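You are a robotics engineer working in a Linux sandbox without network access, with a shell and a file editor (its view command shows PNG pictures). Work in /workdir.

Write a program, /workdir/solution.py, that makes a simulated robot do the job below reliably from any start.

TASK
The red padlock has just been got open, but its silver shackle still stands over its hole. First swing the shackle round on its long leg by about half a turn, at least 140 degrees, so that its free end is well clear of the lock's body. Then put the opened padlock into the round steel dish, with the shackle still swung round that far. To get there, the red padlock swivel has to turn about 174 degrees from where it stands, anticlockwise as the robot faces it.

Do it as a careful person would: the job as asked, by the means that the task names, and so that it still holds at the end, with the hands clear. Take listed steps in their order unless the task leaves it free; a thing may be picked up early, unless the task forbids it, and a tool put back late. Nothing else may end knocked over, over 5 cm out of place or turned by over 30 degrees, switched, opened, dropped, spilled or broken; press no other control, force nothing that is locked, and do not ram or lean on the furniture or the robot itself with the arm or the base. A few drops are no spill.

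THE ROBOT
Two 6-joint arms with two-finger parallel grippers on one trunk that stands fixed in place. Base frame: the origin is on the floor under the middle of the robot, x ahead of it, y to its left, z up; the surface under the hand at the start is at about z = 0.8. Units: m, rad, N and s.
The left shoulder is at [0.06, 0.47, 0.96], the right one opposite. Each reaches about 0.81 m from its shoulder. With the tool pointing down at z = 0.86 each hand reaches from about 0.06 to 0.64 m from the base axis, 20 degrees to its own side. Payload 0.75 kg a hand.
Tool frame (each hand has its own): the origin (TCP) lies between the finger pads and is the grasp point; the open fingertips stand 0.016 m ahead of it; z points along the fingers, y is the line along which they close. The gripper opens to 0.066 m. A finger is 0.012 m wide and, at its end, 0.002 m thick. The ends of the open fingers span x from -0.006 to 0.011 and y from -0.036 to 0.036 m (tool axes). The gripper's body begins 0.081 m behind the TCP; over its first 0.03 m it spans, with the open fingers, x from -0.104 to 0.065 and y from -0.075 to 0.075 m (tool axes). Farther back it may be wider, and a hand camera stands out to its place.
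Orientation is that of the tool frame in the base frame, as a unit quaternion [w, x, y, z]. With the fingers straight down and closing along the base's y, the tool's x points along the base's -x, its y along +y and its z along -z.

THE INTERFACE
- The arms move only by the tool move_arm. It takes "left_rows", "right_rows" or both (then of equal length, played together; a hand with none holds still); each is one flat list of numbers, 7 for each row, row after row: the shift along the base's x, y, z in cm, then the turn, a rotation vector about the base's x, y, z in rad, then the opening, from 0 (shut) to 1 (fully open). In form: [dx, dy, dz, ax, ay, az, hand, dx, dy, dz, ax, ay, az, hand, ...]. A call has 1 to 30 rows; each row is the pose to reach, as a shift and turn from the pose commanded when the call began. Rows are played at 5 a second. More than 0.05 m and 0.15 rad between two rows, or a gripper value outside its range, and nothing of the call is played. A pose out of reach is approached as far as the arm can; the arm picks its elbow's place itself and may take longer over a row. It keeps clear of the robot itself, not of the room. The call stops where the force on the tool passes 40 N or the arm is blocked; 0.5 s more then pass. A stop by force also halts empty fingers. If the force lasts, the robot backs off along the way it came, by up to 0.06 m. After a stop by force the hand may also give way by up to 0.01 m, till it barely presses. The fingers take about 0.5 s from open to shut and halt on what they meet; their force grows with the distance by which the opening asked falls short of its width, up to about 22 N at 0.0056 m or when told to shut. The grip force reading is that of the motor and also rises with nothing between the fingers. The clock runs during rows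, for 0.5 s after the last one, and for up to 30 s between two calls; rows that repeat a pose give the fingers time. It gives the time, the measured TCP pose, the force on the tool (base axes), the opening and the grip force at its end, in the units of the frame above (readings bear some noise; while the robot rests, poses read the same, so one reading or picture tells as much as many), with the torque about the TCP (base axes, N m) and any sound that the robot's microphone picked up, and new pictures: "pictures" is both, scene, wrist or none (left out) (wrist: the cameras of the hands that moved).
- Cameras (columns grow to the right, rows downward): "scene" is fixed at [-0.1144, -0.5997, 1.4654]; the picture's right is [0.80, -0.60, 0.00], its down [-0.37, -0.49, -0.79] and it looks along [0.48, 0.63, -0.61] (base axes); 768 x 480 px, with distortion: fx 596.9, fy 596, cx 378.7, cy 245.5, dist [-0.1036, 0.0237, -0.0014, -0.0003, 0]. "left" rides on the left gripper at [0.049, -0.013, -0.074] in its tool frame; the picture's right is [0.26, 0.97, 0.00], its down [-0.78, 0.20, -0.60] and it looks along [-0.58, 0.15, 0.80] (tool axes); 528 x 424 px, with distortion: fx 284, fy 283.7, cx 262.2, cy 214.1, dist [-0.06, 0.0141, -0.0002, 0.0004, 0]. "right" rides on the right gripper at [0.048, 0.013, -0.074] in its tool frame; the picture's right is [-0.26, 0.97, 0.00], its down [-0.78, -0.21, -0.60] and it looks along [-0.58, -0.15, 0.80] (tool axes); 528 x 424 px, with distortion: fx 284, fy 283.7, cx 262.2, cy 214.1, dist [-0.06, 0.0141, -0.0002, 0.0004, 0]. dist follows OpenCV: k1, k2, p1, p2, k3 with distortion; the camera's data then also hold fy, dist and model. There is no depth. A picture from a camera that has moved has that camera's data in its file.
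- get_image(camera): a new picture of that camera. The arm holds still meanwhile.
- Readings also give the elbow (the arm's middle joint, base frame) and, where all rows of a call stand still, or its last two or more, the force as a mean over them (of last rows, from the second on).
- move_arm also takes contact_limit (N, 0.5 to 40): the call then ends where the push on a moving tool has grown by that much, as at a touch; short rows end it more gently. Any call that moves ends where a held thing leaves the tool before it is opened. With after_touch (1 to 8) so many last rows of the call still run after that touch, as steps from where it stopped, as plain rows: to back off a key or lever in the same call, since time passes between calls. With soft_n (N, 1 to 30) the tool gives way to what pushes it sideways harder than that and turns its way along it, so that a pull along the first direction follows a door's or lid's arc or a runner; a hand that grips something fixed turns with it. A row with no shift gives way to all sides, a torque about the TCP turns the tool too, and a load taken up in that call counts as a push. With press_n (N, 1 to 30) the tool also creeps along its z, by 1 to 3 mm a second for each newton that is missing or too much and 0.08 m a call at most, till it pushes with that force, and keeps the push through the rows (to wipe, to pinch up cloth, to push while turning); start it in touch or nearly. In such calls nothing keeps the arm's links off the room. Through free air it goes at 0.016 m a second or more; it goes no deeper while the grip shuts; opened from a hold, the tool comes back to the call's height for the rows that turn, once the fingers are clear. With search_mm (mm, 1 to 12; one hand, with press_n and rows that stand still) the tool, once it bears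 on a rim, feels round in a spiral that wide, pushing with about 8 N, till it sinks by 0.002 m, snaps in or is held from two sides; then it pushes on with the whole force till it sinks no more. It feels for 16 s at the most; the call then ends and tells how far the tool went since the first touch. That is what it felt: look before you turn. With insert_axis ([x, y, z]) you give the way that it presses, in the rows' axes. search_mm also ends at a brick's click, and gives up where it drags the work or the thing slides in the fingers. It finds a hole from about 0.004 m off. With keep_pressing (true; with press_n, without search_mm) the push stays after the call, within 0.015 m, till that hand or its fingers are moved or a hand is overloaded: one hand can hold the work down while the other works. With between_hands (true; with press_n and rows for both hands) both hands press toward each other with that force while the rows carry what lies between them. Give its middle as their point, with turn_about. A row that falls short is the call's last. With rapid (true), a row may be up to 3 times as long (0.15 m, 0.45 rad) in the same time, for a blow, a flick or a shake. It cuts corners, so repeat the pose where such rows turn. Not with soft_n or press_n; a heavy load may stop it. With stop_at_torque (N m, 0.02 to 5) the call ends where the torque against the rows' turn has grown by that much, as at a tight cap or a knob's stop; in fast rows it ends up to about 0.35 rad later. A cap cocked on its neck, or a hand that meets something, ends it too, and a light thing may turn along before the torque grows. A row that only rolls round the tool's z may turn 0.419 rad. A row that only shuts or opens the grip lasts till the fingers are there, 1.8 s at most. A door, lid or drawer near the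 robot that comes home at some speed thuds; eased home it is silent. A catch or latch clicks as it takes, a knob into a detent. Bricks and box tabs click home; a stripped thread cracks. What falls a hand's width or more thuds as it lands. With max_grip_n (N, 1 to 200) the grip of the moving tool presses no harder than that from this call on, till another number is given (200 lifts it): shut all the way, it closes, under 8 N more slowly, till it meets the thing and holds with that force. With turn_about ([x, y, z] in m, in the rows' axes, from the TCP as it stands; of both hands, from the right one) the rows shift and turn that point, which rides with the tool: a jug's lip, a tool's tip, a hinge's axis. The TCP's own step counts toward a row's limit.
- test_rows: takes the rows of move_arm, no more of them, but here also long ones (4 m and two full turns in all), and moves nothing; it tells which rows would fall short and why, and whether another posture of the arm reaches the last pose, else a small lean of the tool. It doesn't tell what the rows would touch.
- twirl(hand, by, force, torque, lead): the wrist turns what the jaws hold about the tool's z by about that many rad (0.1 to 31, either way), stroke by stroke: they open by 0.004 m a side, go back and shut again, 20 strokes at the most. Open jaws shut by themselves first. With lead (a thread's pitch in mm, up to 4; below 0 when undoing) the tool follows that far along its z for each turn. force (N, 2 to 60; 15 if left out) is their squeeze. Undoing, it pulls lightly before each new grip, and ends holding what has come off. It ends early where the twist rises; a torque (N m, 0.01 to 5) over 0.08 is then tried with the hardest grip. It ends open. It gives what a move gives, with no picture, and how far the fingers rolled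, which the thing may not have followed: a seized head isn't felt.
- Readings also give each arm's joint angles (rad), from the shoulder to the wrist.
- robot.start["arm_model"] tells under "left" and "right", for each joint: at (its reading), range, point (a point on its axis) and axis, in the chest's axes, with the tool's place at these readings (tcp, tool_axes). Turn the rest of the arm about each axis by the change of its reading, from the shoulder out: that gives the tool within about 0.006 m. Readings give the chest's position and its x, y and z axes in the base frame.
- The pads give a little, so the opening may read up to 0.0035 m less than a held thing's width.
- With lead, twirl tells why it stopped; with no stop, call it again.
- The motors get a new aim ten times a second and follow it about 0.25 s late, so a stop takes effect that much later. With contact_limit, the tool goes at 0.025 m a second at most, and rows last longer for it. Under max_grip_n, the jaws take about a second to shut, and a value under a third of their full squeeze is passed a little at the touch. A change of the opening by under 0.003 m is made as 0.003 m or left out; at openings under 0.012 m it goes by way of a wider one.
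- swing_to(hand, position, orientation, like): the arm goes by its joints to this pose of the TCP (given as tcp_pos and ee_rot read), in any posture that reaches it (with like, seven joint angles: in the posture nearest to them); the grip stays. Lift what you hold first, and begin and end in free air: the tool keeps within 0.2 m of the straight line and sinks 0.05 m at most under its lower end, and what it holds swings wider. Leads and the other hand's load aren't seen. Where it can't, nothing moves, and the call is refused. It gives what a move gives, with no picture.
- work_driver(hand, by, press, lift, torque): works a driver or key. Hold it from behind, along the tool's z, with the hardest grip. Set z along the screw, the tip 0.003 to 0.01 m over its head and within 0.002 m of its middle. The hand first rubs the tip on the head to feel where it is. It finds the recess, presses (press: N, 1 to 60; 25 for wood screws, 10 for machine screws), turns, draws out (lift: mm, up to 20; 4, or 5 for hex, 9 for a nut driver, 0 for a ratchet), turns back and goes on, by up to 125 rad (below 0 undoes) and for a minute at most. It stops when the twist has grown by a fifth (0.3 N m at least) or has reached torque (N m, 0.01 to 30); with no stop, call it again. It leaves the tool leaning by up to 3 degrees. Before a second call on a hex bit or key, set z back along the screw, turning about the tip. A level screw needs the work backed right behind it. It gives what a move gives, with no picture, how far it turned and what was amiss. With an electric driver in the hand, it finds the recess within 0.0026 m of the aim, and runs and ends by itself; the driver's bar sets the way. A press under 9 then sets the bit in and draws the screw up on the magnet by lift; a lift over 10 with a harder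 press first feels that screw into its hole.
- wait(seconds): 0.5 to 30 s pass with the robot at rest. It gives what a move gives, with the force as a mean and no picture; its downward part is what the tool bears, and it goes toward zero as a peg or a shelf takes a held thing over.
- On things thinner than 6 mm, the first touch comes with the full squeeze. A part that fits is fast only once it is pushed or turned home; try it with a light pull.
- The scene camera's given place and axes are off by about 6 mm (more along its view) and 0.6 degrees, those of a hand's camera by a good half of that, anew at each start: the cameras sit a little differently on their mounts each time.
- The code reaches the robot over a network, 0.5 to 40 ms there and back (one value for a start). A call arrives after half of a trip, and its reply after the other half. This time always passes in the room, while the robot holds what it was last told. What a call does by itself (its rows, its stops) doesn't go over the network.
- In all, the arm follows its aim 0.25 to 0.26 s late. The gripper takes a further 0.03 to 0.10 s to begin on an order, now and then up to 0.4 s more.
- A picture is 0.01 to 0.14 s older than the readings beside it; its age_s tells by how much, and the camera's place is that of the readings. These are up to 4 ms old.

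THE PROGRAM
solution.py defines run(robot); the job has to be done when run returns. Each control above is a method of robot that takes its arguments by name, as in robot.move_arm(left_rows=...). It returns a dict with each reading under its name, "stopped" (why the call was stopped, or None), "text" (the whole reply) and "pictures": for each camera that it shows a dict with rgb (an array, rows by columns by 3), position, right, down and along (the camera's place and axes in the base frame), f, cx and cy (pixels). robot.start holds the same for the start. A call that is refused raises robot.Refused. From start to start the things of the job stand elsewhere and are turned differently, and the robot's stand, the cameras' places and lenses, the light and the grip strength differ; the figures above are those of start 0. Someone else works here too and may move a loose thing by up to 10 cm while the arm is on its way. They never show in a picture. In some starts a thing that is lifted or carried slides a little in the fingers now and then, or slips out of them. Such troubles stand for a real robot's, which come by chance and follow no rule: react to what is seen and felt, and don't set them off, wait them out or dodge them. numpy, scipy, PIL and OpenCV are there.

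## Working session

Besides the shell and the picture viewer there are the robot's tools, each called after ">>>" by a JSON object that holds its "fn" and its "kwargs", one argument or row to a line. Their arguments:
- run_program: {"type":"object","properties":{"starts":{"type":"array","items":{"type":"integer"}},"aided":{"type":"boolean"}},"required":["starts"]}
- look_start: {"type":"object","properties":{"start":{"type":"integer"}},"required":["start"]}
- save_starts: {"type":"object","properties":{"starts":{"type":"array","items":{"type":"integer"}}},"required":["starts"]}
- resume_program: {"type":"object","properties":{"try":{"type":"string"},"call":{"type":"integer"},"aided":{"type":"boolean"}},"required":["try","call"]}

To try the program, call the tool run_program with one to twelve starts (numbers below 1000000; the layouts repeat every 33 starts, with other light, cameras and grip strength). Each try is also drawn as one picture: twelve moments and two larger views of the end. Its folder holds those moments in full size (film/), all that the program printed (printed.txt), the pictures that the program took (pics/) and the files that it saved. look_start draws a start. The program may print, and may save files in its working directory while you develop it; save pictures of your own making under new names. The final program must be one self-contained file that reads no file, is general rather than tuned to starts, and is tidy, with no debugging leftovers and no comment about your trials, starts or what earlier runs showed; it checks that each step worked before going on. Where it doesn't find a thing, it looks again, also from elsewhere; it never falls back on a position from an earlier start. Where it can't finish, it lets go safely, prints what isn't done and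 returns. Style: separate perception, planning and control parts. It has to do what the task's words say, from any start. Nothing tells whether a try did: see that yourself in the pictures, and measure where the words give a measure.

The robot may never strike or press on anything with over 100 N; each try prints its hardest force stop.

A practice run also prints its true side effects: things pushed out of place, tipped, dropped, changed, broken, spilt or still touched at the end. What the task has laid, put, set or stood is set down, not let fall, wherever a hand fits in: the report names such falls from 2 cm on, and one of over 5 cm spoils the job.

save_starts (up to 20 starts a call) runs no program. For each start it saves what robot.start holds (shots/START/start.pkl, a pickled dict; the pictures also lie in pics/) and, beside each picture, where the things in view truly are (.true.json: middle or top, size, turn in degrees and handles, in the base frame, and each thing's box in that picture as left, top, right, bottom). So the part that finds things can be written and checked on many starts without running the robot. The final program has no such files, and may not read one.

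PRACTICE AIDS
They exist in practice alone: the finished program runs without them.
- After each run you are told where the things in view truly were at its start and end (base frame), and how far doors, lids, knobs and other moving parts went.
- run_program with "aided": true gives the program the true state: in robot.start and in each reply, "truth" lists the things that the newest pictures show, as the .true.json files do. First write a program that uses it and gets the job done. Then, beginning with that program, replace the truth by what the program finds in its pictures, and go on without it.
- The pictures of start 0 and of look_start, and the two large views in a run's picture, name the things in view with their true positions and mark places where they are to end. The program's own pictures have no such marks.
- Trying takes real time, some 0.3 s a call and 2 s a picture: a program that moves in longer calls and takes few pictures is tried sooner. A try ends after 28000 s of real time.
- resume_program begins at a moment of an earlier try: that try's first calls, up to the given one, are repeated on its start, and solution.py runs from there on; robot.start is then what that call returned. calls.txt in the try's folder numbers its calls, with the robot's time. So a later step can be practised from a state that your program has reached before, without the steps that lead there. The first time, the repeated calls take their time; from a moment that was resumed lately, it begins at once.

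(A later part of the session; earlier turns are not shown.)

```bash
cd /workdir && cat src/b_perception.py
```

```text
# ----------------------------------------------------------------------------------------
# Perception
# ----------------------------------------------------------------------------------------

FINGER_BRIGHTNESS = 160  # the fingers show darker than this
SWINGS = np.arange(-180, 180, 8) * DEG
# How far a fit may stray from its start: in place, in turn and in swing.
LYING_SPREAD = [0.02, 0.02, 0.01, 0.06, 0.06, 0.3, 0.3]
HELD_SPREAD = [0.005, 0.001, 0.005, 0.05, 0.2, 0.02, 0.3]
END_SPREAD = [0.01, 0.005, 0.005, 0.1, 0.01, 0.01]

# body and wire: how well the picture bears out the body's outline and the shackle.
Sighting = namedtuple('Sighting', 'pose swing body wire')
Ridges = namedtuple('Ridges', 'pixels normals radius misses clarity seen')


def camera_pose(picture):
    axes = np.array([picture['right'], picture['down'], picture['along']]).T
    return Pose(picture['position'], Rotation.from_matrix(axes).as_matrix())


class View:
    """A picture with its lens and the pose of its camera."""

    def __init__(self, picture, pose=None):
        self.pose = pose or camera_pose(picture)
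        self.focal = np.array([picture['f'], picture.get('fy', picture['f'])], float)
        self.centre = np.array([picture['cx'], picture['cy']], float)
        self.distortion = np.array(picture.get('dist', np.zeros(5)), float)
        self.rgb = cv2.GaussianBlur(np.asarray(picture['rgb'], np.float32), (0, 0), 0.6)
        self.size = np.array(self.rgb.shape[1::-1])

    def carried_by(self, pose):
        """The same picture, with the camera's pose given in another frame."""
        view = copy(self)
        view.pose = pose
        return view

    def project(self, points):
        local = (points - self.pose.p) @ self.pose.R
        flat = np.clip(local[..., :2] / np.maximum(local[..., 2:], 1e-6), -3, 3)
        x, y = flat[..., 0], flat[..., 1]
        k1, k2, p1, p2, k3 = self.distortion
        r = x * x + y * y
        bent = np.stack([x * k + 2 * p1 * x * y + p2 * (r + 2 * x * x),
                         y * k + 2 * p2 * x * y + p1 * (r + 2 * y * y)], -1)
        return bent * self.focal + self.centre

    def ray(self, pixel):
        flat = ((pixel - self.centre) / self.focal).reshape(1, 1, 2)
        flat = cv2.undistortPoints(flat, np.eye(3), self.distortion).ravel()
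        return self.pose.R @ np.r_[flat, 1]

    def pixels_per_metre(self, points):
        return self.focal[0] / np.maximum((points - self.pose.p) @ self.pose.R[:, 2], 0.01)

    def shows(self, pixels, border=0):
        return ((pixels >= border) & (pixels <= self.size - 1 - border)).all(-1)

    def colours(self, pixels):
        grid = np.float32(pixels).reshape(-1, pixels.shape[-2], 2)
        found = cv2.remap(self.rgb, grid, None, cv2.INTER_LINEAR,
                          borderMode=cv2.BORDER_REPLICATE)
        return found.reshape(*pixels.shape[:-1], 3)

    def profiles(self, pixels, normals, offsets):
        """Colours along each pixel's normal."""
        return self.colours(pixels[:, None] + offsets[..., None] * normals[:, None])


def ramp(value, low, high):
    return np.clip((value - low) / (high - low), 0, 1)


def chroma(rgb):
    total = rgb.sum(-1) + 15
    return (rgb[..., 0] - rgb[..., 1]) / total, (rgb[..., 1] - rgb[..., 2]) / total


def redness(rgb):
    red, yellow = chroma(rgb)
    return ramp(np.minimum(red - 2.2 * yellow, red - 0.04), 0.01, 0.06) * (rgb[..., 0] > 32)


def pinkness(rgb):
    """Red paint under a highlight."""
    red, yellow = chroma(rgb)
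    pink = np.min([red - 0.04, red - yellow, 0.07 - yellow], 0)
    return ramp(pink, 0.005, 0.02) * ramp(rgb[..., 1], 65, 90)


def woodness(rgb):
    red, yellow = chroma(rgb)
    return ramp(yellow, 0.07, 0.13) * ramp(red, 0.0, 0.04) * ramp(rgb[..., 0], 55, 80)


def steelness(rgb):
    return ramp(np.hypot(*chroma(rgb)), 0.14, 0.08) * ramp(rgb.max(-1), 55, 95)


def sideways(directions):
    normals = np.c_[directions[:, 1], -directions[:, 0]]
    return normals / (np.linalg.norm(normals, axis=1, keepdims=True) + 1e-9)


def peak_middle(offsets, strength, width):
    """Per row: the middle of the highest peak."""
    offsets = np.broadcast_to(offsets, strength.shape)
    peak = np.take_along_axis(offsets, strength.argmax(1)[:, None], 1)
    weight = np.maximum(strength - 0.4 * strength.max(1, keepdims=True), 0)
    weight = weight * (np.abs(offsets - peak) <= width) + 1e-9
    return (weight * offsets).sum(1) / weight.sum(1)


def improve(state, spread, pixels_of, normals, misses, weights):
    """One Gauss-Newton step that moves model pixels along their normals by their misses."""
    pixels = pixels_of(state)
    slopes = np.array([((pixels_of(state + step) - pixels) * normals).sum(1) / 1e-5
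                       for step in 1e-5 * np.eye(len(state))])
    stiffness = np.asarray(spread) ** -2.0
    return state + np.linalg.solve((slopes * weights) @ slopes.T + np.diag(stiffness),
                                   slopes @ (weights * misses) - stiffness * state)


def fit_mount(picture, mount, gap):
    """The hand camera's true pose in the tool frame, from the edges of the fingers.

    Also gives the share of these edges that were found.
    """
    points, directions = [], []
    for side in (-1, 1):
        corners = (FINGER_OUTLINE + [0, gap / 2, 0]) * [1, side, 1]
        for start, end in zip(corners, corners[1:]):
            points.append(start + np.linspace(0.15, 0.85, 10)[:, None] * (end - start))
            directions.append(np.tile(side * (start - end), (10, 1)))
    points, directions = np.vstack(points), np.vstack(directions)
    view = View(picture, mount)

    def pixels_of(state):
        view.pose = mount.nudged(state)
        return view.project(points)

    normals = sideways(view.project(points + 0.01 * directions) - view.project(points))
    across, along = np.arange(-11, 12) / 1000, np.arange(-18, 19, 3) / 1000
    shifts = np.array(list(product(across, across, along))) @ mount.R.T
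    pixels = view.project(points - shifts[:, None])
    inner, outer = (view.colours(pixels + side * normals).max(-1) for side in (-2.5, 2.5))
    contrast = np.clip(outer - inner, 0, 80) * (inner < FINGER_BRIGHTNESS)
    state = np.r_[shifts[contrast.mean(1).argmax()], 0, 0, 0]
    for reach in (5, 4, 3, 3):
        offsets = np.arange(-reach, reach + 0.1, 0.5)
        brightness = view.profiles(pixels_of(state), normals, offsets).max(-1)
        rise = np.gradient(brightness, axis=1) * (brightness[:, :1] < FINGER_BRIGHTNESS)
        misses, found = peak_middle(offsets, rise, 2), rise.max(1) > 4
        weights = 2 * found / (1 + (3 * misses / reach) ** 2)
        state = improve(state, [0.004] * 6, pixels_of, normals, misses, weights)
    return mount.nudged(state), np.mean(found & (np.abs(misses) < 0.7))


def outline(view, pose, shape, count=70):
    """Points spread along a convex shape's outline, and the outward normals in the picture."""
    pixels = view.project(pose @ shape)
    hull = cv2.convexHull(np.float32(pixels), returnPoints=False)[:, 0]
    hull = np.r_[hull, hull[0]]
    edges = np.diff(pixels[hull], axis=0)
    way = np.r_[0, np.cumsum(np.linalg.norm(edges, axis=1) + 1e-6)]
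    stops = (np.arange(count) + 0.5) / count * way[-1]
    edge = np.searchsorted(way, stops) - 1
    share = ((stops - way[edge]) / np.diff(way)[edge])[:, None]
    return shape[hull[edge]] * (1 - share) + shape[hull[edge + 1]] * share, sideways(edges[edge])


def red_edges(view, pixels, normals, reach):
    """Along each normal: where the red ends, whether it does, and the brightness beyond."""
    offsets = np.arange(-reach - 4, reach + 4.1, 0.5)
    colours = view.profiles(pixels, normals, offsets)
    red = np.float32(np.maximum(redness(colours), pinkness(colours)))
    red = cv2.morphologyEx(red, cv2.MORPH_CLOSE, np.ones((1, 9)))
    step = np.float32([[1] * 7 + [0] + [-1] * 7]) / 7
    fall, offsets = cv2.filter2D(red, -1, step)[:, 8:-8], offsets[8:-8]
    rough = offsets[(fall - 0.1 * np.abs(offsets) / reach).argmax(1)]
    colours = view.profiles(pixels, normals, rough[:, None] + np.arange(-4.5, 4.6, 0.5))
    outer = colours[:, -4:].mean(1)
    contrast = colours[:, :4].mean(1) - outer
    size = (contrast ** 2).sum(1) + 1e-6
    blend = ((colours[:, 3:-3] - outer[:, None]) * contrast[:, None]).sum(-1) / size[:, None]
    found = (fall.max(1) > 0.4) & (size > 15 ** 2) & view.shows(pixels, 5)
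    return rough - 3.25 + 0.5 * np.clip(blend, 0, 1).sum(1), found, outer.max(1)


def hidden_by_body(view, pose, points):
    sight = pose.inverse() @ view.pose.p - points
    sight /= np.linalg.norm(sight, axis=1, keepdims=True)
    probes = points[:, None] + np.linspace(0.003, 0.06, 20)[:, None] * sight[:, None]
    x, y, z = np.abs(probes / [HALF_LENGTH, HALF_WIDTH, HALF_THICKNESS]).T
    return ((x < 1) & (y ** BODY_ROUNDNESS + z ** BODY_ROUNDNESS < 1)).any(0)


def appearance(rgb):
    red, yellow = chroma(rgb)
    return np.stack([rgb.mean(-1) / 130, 2 * red, 4.5 * yellow], -1)


def wire_ridges(view, pose, swing, reach):
    """Across the shackle: where a stripe unlike both of its sides lies, and how clearly."""
    points = shackle(swing)
    pixels = view.project(pose @ points)
    normals = sideways(np.gradient(pixels, axis=0))
    radius = WIRE_RADIUS * view.pixels_per_metre(pose @ points)[:, None]
    count = int(np.ceil(4 * reach / radius.mean()))
    offsets = radius * np.arange(-count - 6, count + 7) / 4
    colours = view.profiles(pixels, normals, offsets)
    looks = appearance(colours)
    looks *= 1 + steelness(colours[:, [0, -1], None]).min(1, keepdims=True)  # steel is smooth

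    def beside(quarters):
        return looks[:, 6 + quarters:looks.shape[1] - 6 + quarters]

    unlike = [[np.linalg.norm(beside(core) - beside(flank), axis=-1) for core in range(-2, 3)]
              for flank in (-6, 6)]
    strength, offsets = np.min(unlike, 0).mean(0), offsets[:, 6:-6]
    seen = view.shows(pixels, 2) & ~hidden_by_body(view, pose, points)
    return Ridges(pixels, normals, radius[:, 0], peak_middle(offsets, strength, radius),
                  ramp(strength.max(1), 0.1, 0.5) * seen, seen)


def wire_support(view, pose, swing):
    """Positive where the picture shows the shackle so; parts in line count only once."""
    ridges = wire_ridges(view, pose, swing, 0.4 * WIRE_RADIUS * view.pixels_per_metre(pose.p))
    apart = np.linalg.norm(ridges.pixels[:, None] - ridges.pixels, axis=-1)
    crowd = np.maximum(1 - apart / (2 * ridges.radius), 0).sum(1)
    return ((ridges.clarity - 0.25) * ridges.seen / crowd).sum() / 8


def red_outline(view, pose, close):
    """The body's outline as far as it is red.

    The end that faces the camera may mirror the bench and look brown. It is left out till
    the fit is close, and then its colour tells at which of its rims the red ends.
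    """
    points, normals = outline(view, pose, BODY)
    eye = pose.inverse() @ view.pose.p
    end = np.sign(eye[0]) * points[:, 0] > HALF_LENGTH - 1e-5
    if abs(eye[0]) < HALF_LENGTH + 0.1 * abs(eye[2]) or not 0 < end.mean() < 0.6:
        return points, normals
    if not close:
        return points[~end], normals[~end]
    if redness(view.colours(view.project(pose @ (points[end] * [1, 0.8, 0])))).mean() < 0.5:
        points[end, 2] = np.copysign(points[end, 2], eye[2])
    return points, normals


def fit_lock(view, pose, swing, spread, reach=12, close=False):
    """Fit the lock's pose to the body's outline, and to the shackle if a swing is given.

    spread: how far the place, the turn (both in the view's axes) and the swing may be off.
    """
    state = np.zeros(7)

    def pixels_of(state):
        model = points if swing is None else np.vstack([points, shackle(swing + state[6])])
        return view.project(pose.nudged(state) @ model)

    for stage, reach in enumerate(np.round(np.maximum(reach * 0.6 ** np.arange(7), 2))):
        now = pose.nudged(state)
        points, normals = red_outline(view, now, close or stage > 3)
        misses, found, beyond = red_edges(view, view.project(now @ points), normals, reach)
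        found &= beyond > 60  # a dark neighbour is a finger, which may hide the true edge
        body = np.mean(found & (np.abs(misses) < 1.2))
        noise = np.full(len(misses), 0.7)
        if swing is not None:
            ridges = wire_ridges(view, now, swing + state[6], reach)
            normals, misses = np.vstack([normals, ridges.normals]), np.r_[misses, ridges.misses]
            found = np.r_[found, ridges.clarity ** 2]
            noise = np.r_[noise, 0.15 * ridges.radius + 0.3]
        weights = 0.3 * found / noise ** 2 / (1 + (misses / (noise + reach / 3)) ** 2)
        state = improve(state, spread, pixels_of, normals, misses, weights)
    pose = pose.nudged(state)
    if swing is None:
        return Sighting(pose, None, body, 0.0)
    swing = wrapped(swing + state[6])
    return Sighting(pose, swing, body, wire_support(view, pose, swing))


def leg_support(view, pose):
    """Positive where the leg taken for the long one enters the body and the other doesn't."""
    if (pose.inverse() @ view.pose.p)[0] < HALF_LENGTH + 0.01:
        return 0.0
    roots = [[[HALF_LENGTH + x, leg + y, 0] for x in (0, 0.001) for y in (-0.001, 0, 0.001)]
             for leg in (-LEG_Y, LEG_Y)]
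    long, short = view.colours(view.project(pose @ roots))[..., 2].mean(1)
    return 0.2 * np.clip((long - short) / (long + short + 20) * 2, -1, 1)


def key_support(view, pose):
    """How clearly a brass disc shows where the key's head should be."""
    middle = np.array([KEY_X, 0, 0])
    rim = (KEY - middle)[KEY[:, 0] < KEY_X + 0.003]
    pixels = view.project(pose @ (middle + np.array([0.75 * rim, 1.3 * rim])))
    head, around = appearance(view.colours(pixels))
    brass = ramp(np.median(head[:, 2]), 0.3, 0.6)
    return 0.4 * brass * ramp(np.linalg.norm(head - around, axis=1), 0.1, 0.5).mean()


def rests_on_body(pose, swing):
    """Whether the shackle stays above the surface that the body lies on."""
    return (pose @ shackle(swing))[:, 2].min() > (pose @ BODY)[:, 2].min() - WIRE_RADIUS


def best_reading(view, poses, spread, last=None, possible=lambda pose, swing: True):
    """Of some poses that suit the body, the one whose shackle and key show best.

    Where the picture leaves it open, the reading stays with the last one.
    """
    def marks(pose):
        return leg_support(view, pose) + key_support(view, pose)

    def sameness(pose, swing):
        if not last or np.trace(pose.R.T @ last.pose.R) < 1:
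            return 0.0
        return 0.05 + 0.15 * ramp(abs(wrapped(swing - last.swing)), 35 * DEG, 10 * DEG)

    guesses = []
    for pose in poses:
        support, swing = max((wire_support(view, pose, swing) + sameness(pose, swing), swing)
                             for swing in SWINGS if possible(pose, swing))
        guesses.append((support + marks(pose), pose, swing))
    guesses.sort(key=lambda guess: -guess[0])
    fits = [fit_lock(view, pose, swing, spread, 4, True) for _, pose, swing in guesses[:4]]
    return max(fits, key=lambda fit: fit.body + fit.wire + marks(fit.pose) + sameness(*fit[:2]))


def red_places(view):
    """Places on the bench that show a red patch of about the lock's size, likeliest first."""
    mask = cv2.morphologyEx(np.uint8(redness(view.rgb) > 0.5), cv2.MORPH_CLOSE, np.ones((3, 3)))
    _, _, boxes, middles = cv2.connectedComponentsWithStats(mask)
    places = []
    for area, middle in zip(boxes[1:, cv2.CC_STAT_AREA], middles[1:]):
        ray = view.ray(middle)
        if area < 30 or ray[2] > -0.2:
            continue
        place = view.pose.p + ray * (BENCH_Z + HALF_THICKNESS - view.pose.p[2]) / ray[2]
        size = area / cv2.contourArea(cv2.convexHull(np.float32(view.project(place + BODY))))
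        around = view.colours(view.project(place + 0.04 * ring(24)))
        ground = np.maximum(woodness(around), steelness(around)).mean()
        on_bench = (np.clip(place[:2], *WORK_AREA) == place[:2]).all()
        if on_bench and 0.25 < size < 2.2 and ground > 0.3:
            places.append((abs(np.log(size)) - ground, place))
    return [place for _, place in sorted(places, key=lambda item: item[0])]


def find_lying_lock(view):
    """The lock on the bench or in the dish, lying any way round or on its edge, or None."""
    def reading(stance):
        fits = [fit_lock(view, level(place, heading) @ stance, None, LYING_SPREAD)
                for heading in np.arange(0, 180, 30) * DEG]
        first = max(fits, key=lambda fit: fit.body)
        across = [fit for fit in fits if abs(fit.pose.R[:, 0] @ first.pose.R[:, 0]) < 0.7]
        bodies = [first] + sorted(across, key=lambda fit: -fit.body)[:1]
        poses = [pose for fit in bodies for pose in ways_round(fit.pose)]
        return best_reading(view, poses, LYING_SPREAD, None, rests_on_body)

    for place in red_places(view)[:2]:
        flat = reading(Pose())
        sight = view.pose.p - place
        place = place + sight / sight[2] * (HALF_WIDTH - HALF_THICKNESS)
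        standing = reading(ON_EDGE)
        lock = standing if standing.body > flat.body + 0.1 else flat
        if lock.body > 0.35 and lock.wire > 0:
            return lock
    return None


def follow_lying_lock(view, last):
    """The lock at or close to where it was last seen, or None."""
    start = level(last.pose.p, last.pose.heading) @ (ON_EDGE if is_on_edge(last.pose) else Pose())
    body = fit_lock(view, start, None, LYING_SPREAD, 25)
    lock = best_reading(view, ways_round(body.pose), LYING_SPREAD, last, rests_on_body)
    return lock if lock.body > 0.45 and lock.wire > 0 else find_lying_lock(view)


def find_held_lock(view, last):
    """The lock between the fingers, for a view in the tool frame, or None."""
    starts = [last.pose.nudged(np.array([0, -last.pose.p[1], 0, 0, pitch * DEG, 0]))
              for pitch in (0, -15, 15, -35, 35)]
    fits = [fit_lock(view, start, None, HELD_SPREAD, 16, close)
            for start in starts for close in (True, False)]
    poses = [pose for fit in sorted(fits, key=lambda fit: -fit.body)[:6]
             for pose in ways_round(fit.pose)]
    lock = best_reading(view, poses, HELD_SPREAD, last)
    return lock if lock.body > 0.25 else None


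def find_end_face(view, pose):
    """A lock's pose, shifted within the plane of its red end face to where that shows, or None."""
    points, normals = outline(view, pose, END_FACE)

    def contrast(shift):
        pixels = view.project(pose @ (points + shift))
        red = redness(view.profiles(pixels, normals, np.array([-5, -2, 2, 5])))
        return (red @ [1, 1, -1, -1]).mean()

    across = np.arange(-34, 35) / 1000
    shift = max(product([0], across, across), key=contrast)
    return pose @ Pose(shift) if contrast(shift) > 0.4 else None


def find_swing(view, pose, expected):
    """The swing of a lock whose end face shows at about a pose.

    Seen along its axis the swing has no mirror image that looks the same.
    """
    state = np.zeros(6)

    def pixels_of(state):
        return view.project(pose @ Pose().nudged(state) @ points)

    for reach in (6, 4, 3, 2):
        points, normals = outline(view, pose @ Pose().nudged(state), END_FACE)
        misses, found, _ = red_edges(view, pixels_of(state), normals, reach)
        weights = 0.6 * found / (1 + (misses / (0.7 + reach / 3)) ** 2)
        state = improve(state, END_SPREAD, pixels_of, normals, misses, weights)
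    pose = pose @ Pose().nudged(state)
    return max(np.arange(-180, 180, 2) * DEG, key=lambda swing: (
        wire_support(view, pose, swing) + 0.15 * (abs(wrapped(swing - expected)) < 60 * DEG)))


def find_fingertips(before, view, tool, ray):
    """How far shut fingers that have come into view are off their pose, or None.

    The shift is sought along a ray, and a little to each side.
    """
    points, normals = outline(view, tool, SHUT_FINGERS, 120)
    front = points[:, 2] > FINGERTIP[2] - 0.02

    def contrast(shift):
        pixels = view.project(tool @ points[front] + shift)
        was, now = (woodness(each.profiles(pixels, normals[front], np.array([-3, 3])))
                    for each in (before, view))
        return np.mean(was[:, 0] * (1 - now[:, 0]) * now[:, 1] * view.shows(pixels, 3))

    shift = max((along * ray + across * tool.R[:, 1] for along in np.arange(-30, 31) / 1000
                 for across in np.arange(-7, 7.1, 0.5) / 1000), key=contrast)
    return shift if contrast(shift) > 0.2 else None


def edge_field(view, blur):
    """Per pixel: the direction across an edge with its angle doubled, longer where clearer."""
    looks = cv2.GaussianBlur(np.float32(appearance(view.rgb)), (0, 0), 0.8)
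    x, y = (cv2.Sobel(looks, -1, *order) / 8 for order in ((1, 0), (0, 1)))
    field = np.dstack([(x * x - y * y).sum(-1), (2 * x * y).sum(-1)])
    field /= (x * x + y * y).sum(-1, keepdims=True) + 0.025 ** 2
    return cv2.GaussianBlur(field, (0, 0), blur)


def dish_support(view, field, wood, floor, changes):
    """How well the rim and the floor's edge show, for some shifts and tilts of the dish."""
    def along(circle, image):
        points = floor + changes[:, None, :3] + circle
        points[..., 2] += changes[:, 3:] @ circle[:, :2].T
        pixels = np.float32(view.project(points))
        return pixels, cv2.remap(image, pixels, None, cv2.INTER_LINEAR)

    rim = DISH_RADIUS * ring(60) + [0, 0, DISH_DEPTH]
    support = -along(rim[::2] * [0.93, 0.93, 1], wood)[1].mean(1)
    for circle in (rim, DISH_FLOOR_RADIUS * ring(60)):
        pixels, edges = along(circle, field)
        run = ((np.roll(pixels, 1, 1) - np.roll(pixels, -1, 1)) @ [1, 1j]) ** 2
        support -= (edges @ [1, -1j] * run / (np.abs(run) + 1e-9)).real.mean(1)
    return support - ((changes[:, 2:] / [0.04, 0.4, 0.4]) ** 2).sum(1)


def fit_dish(view, floor):
    """The middle of the dish's floor, within a hand's width of a guess, and its support."""
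    wood = np.float32(woodness(view.rgb))
    blur = max(0.001 * view.pixels_per_metre(floor), 0.8)
    rough, fine = edge_field(view, 1.5 * blur), edge_field(view, 0.7 * blur)
    across, up = np.arange(-105, 106, 3) / 1000, [-0.006, 0, 0.006]
    grid = np.array(list(product(across, across, up, [0], [0])))
    steps = np.array(list(product((-1, 0, 1), repeat=5))) * [0.001, 0.001, 0.001, 0.015, 0.015]
    chances, fits = dish_support(view, rough, wood, floor, grid), []
    for _ in range(8):
        best = grid[chances.argmax()]
        chances[np.linalg.norm(grid[:, :2] - best[:2], axis=1) < 0.005] = -np.inf
        for field, scale in 4 * [(rough, 1)] + 3 * [(fine, 0.6)]:
            support = dish_support(view, field, wood, floor, best + scale * steps)
            best = best + scale * steps[support.argmax()]
        fits.append((floor + best[:3], support.max()))
    return max(fits, key=lambda fit: fit[1])


def steel_places(view):
    """Places on the bench where a dish-sized patch of steel shows, likeliest first."""
    cell = 0.004
    x, y = np.meshgrid(*(np.arange(low, high, cell) for low, high in zip(*WORK_AREA)))
    points = np.stack([x, y, np.full_like(x, BENCH_Z + DISH_HEIGHT)], -1)
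    pixels, sight = view.project(points), view.pose.p - points
    shown = view.shows(pixels) & (sight[..., 2] > 0.4 * np.linalg.norm(sight, axis=-1))
    steel, wood = (np.float32(kind(view.colours(pixels)) * shown) for kind in (steelness, woodness))
    steps = np.arange(-24, 25) * cell
    radius = np.hypot(steps, steps[:, None]) / DISH_RADIUS
    disc, band = np.float32(radius < 0.92), np.float32((radius > 1.08) & (radius < 1.3))
    inside = cv2.filter2D(steel - wood, -1, disc / disc.sum())
    score = np.maximum(inside, 0) * cv2.filter2D(wood, -1, band / band.sum())
    for _ in range(3):
        if score.max() > 0.03:
            best = points.reshape(-1, 3)[score.argmax()]
            score[np.linalg.norm(points - best, axis=-1) < 0.06] = 0
            yield best - [0, 0, DISH_DEPTH]


def find_dish(view, guess=None, least=0.9):
    """The middle of the dish's floor, or None; ask for less support if it is partly hidden."""
    guesses = steel_places(view) if guess is None else [guess]
    fits = [fit_dish(view, np.r_[place[:2], BENCH_Z + DISH_FLOOR_HEIGHT]) for place in guesses]
    floor, support = max(fits, key=lambda fit: fit[1], default=(None, 0))
    return np.r_[floor[:2], BENCH_Z + DISH_FLOOR_HEIGHT] if support > least else None


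def bare_share(views, place, radius):
    """The share of a round patch of the bench that some view shows as bare wood."""
    points = [place[0], place[1], BENCH_Z] + np.vstack([radius * ring(20), radius / 2 * ring(10)])
    bare = np.zeros(len(points))
    for view in views:
        pixels = view.project(points)
        bare = np.maximum(bare, woodness(view.colours(pixels)) * view.shows(pixels))
    return bare.mean()
```

```bash
cd /workdir && cat t35.py t36.py t31.py t32.py t37.py; OMP_NUM_THREADS=1 python t35.py pink steel 024_start234:26 027_start64:49 019_start73:20 019_start73:77
```

```text
from show import *
import sys
A=pickle.load(open(f'v/fits_{sys.argv[1]}.pkl','rb'));B=pickle.load(open(f'v/fits_{sys.argv[2]}.pkl','rb'))
T=[];L=[]
for a in sys.argv[3:]:
    run,i=a.split(':'); i=int(i); e=load(run)[i]; v=view(e); k=(run,i,e[0])
    for r in (A[k],B[k]):
        if r is None: r=A[k] or B[k]
        T.append(draw(v,S.Pose(r[0],r[1]),r[2],330)); L.append(f'{a} {r[2]/S.DEG:.0f}')
cv2.imwrite('v/a.png',mont(T,4,1,L))
from show import *
import sys
for a in sys.argv[1:]:
    run,i=a.split(':'); e=load(run)[int(i)]; v=view(e); last=sight(e[3][0])
    start=S.level(last.pose.p,last.pose.heading); body=S.fit_lock(v,start,None,S.LYING_SPREAD,25)
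    print(a,'last',last.pose.R[:,0].round(1),last.pose.R[2,2].round(1),round(last.swing/S.DEG))
    for P in S.ways_round(body.pose):
        sup,sw=max((S.wire_support(v,P,s),s) for s in S.SWINGS if S.rests_on_body(P,s))
        f=S.fit_lock(v,P,sw,S.LYING_SPREAD,4,True)
        print('  ',P.R[:,0].round(1),P.R[2,2].round(1),'sw %.0f sup %.2f | fit %.0f b %.2f w %.2f leg %.2f key %.2f'%(sw/S.DEG,sup,f.swing/S.DEG,f.body,f.wire,S.leg_support(v,f.pose),S.key_support(v,f.pose)), 'at180 %.2f'%S.wire_support(v,P,np.pi))
# refit all logged lock pictures with the current source; save results under a tag
from show import *
import sys, multiprocessing as mp
cv2.setNumThreads(1)
def work(f):
    log=pickle.load(open(f,'rb')); run=f.split('/')[1]; out=[]
    for i,e in enumerate(log[:100]):
        if e[0] not in('find_held_lock','follow_lying_lock','find_lying_lock'): continue
        r=getattr(S,e[0])(view(e),*[sight(x) for x in e[3]])
        out.append(((run,i,e[0]),None if r is None else (r.pose.p,r.pose.R,r.swing,r.body,r.wire)))
    return out
if __name__=='__main__':
    fs=sorted(glob.glob('runs/01[6-9]_*/log.pkl')+glob.glob('runs/02*/log.pkl'))
    with mp.Pool(2) as p: res=dict(sum(p.map(work,fs,1),[]))
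    pickle.dump(res,open(f'v/fits_{sys.argv[1]}.pkl','wb')); print(len(res))
from show import *
import sys
A=pickle.load(open(f'v/fits_{sys.argv[1]}.pkl','rb'))
def stats(A):
    for kind in ('find_lying_lock','follow_lying_lock','find_held_lock'):
        R=[r for k,r in A.items() if k[2]==kind]; ok=[r for r in R if r]
        print(kind,len(R),'none',len(R)-len(ok),'body %.3f wire %.3f'%(np.mean([r[3] for r in ok]),np.mean([r[4] for r in ok])),'z pct',(np.percentile([r[0][2] for r in ok],[0,1,3,10,50,90,97,99,100])*1000).round())
stats(A)
if len(sys.argv)>2:
    B=pickle.load(open(f'v/fits_{sys.argv[2]}.pkl','rb')); stats(B)
    d=lambda s:'None' if s is None else 'p%s x%s z%.1f phi%.0f b%.2f w%.2f'%((s[0]*1000).round(),s[1][:,0].round(1),s[1][2,2],s[2]/S.DEG,s[3],s[4])
    ch=[]
    for k in A:
        a,b=A[k],B[k]
        if (a is None)!=(b is None) or a is not None and (np.linalg.norm(a[0]-b[0])>.005 or np.linalg.norm(S.turn_between(a[1],b[1]))>.2 or abs(S.wrapped(a[2]-b[2]))>.35):
            print(k[0],k[1],k[2][:8],d(a),'->',d(b)); ch.append(k)
    print(len(ch)); pickle.dump(ch,open('v/changed.pkl','wb'))
from show import *
import sys
A=pickle.load(open(f'v/fits_{sys.argv[1]}.pkl','rb'))
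runs={}
for k,r in A.items(): runs.setdefault(k[0],[]).append((k,r))
for run,L in runs.items():
    k,r=L[-1]
    if r is not None and k[2].startswith('follow') and r[0][2]>.812: print(run,k[1],'phi %.0f b %.2f w %.2f'%(r[2]/S.DEG,r[3],r[4]),end=' | ')
```

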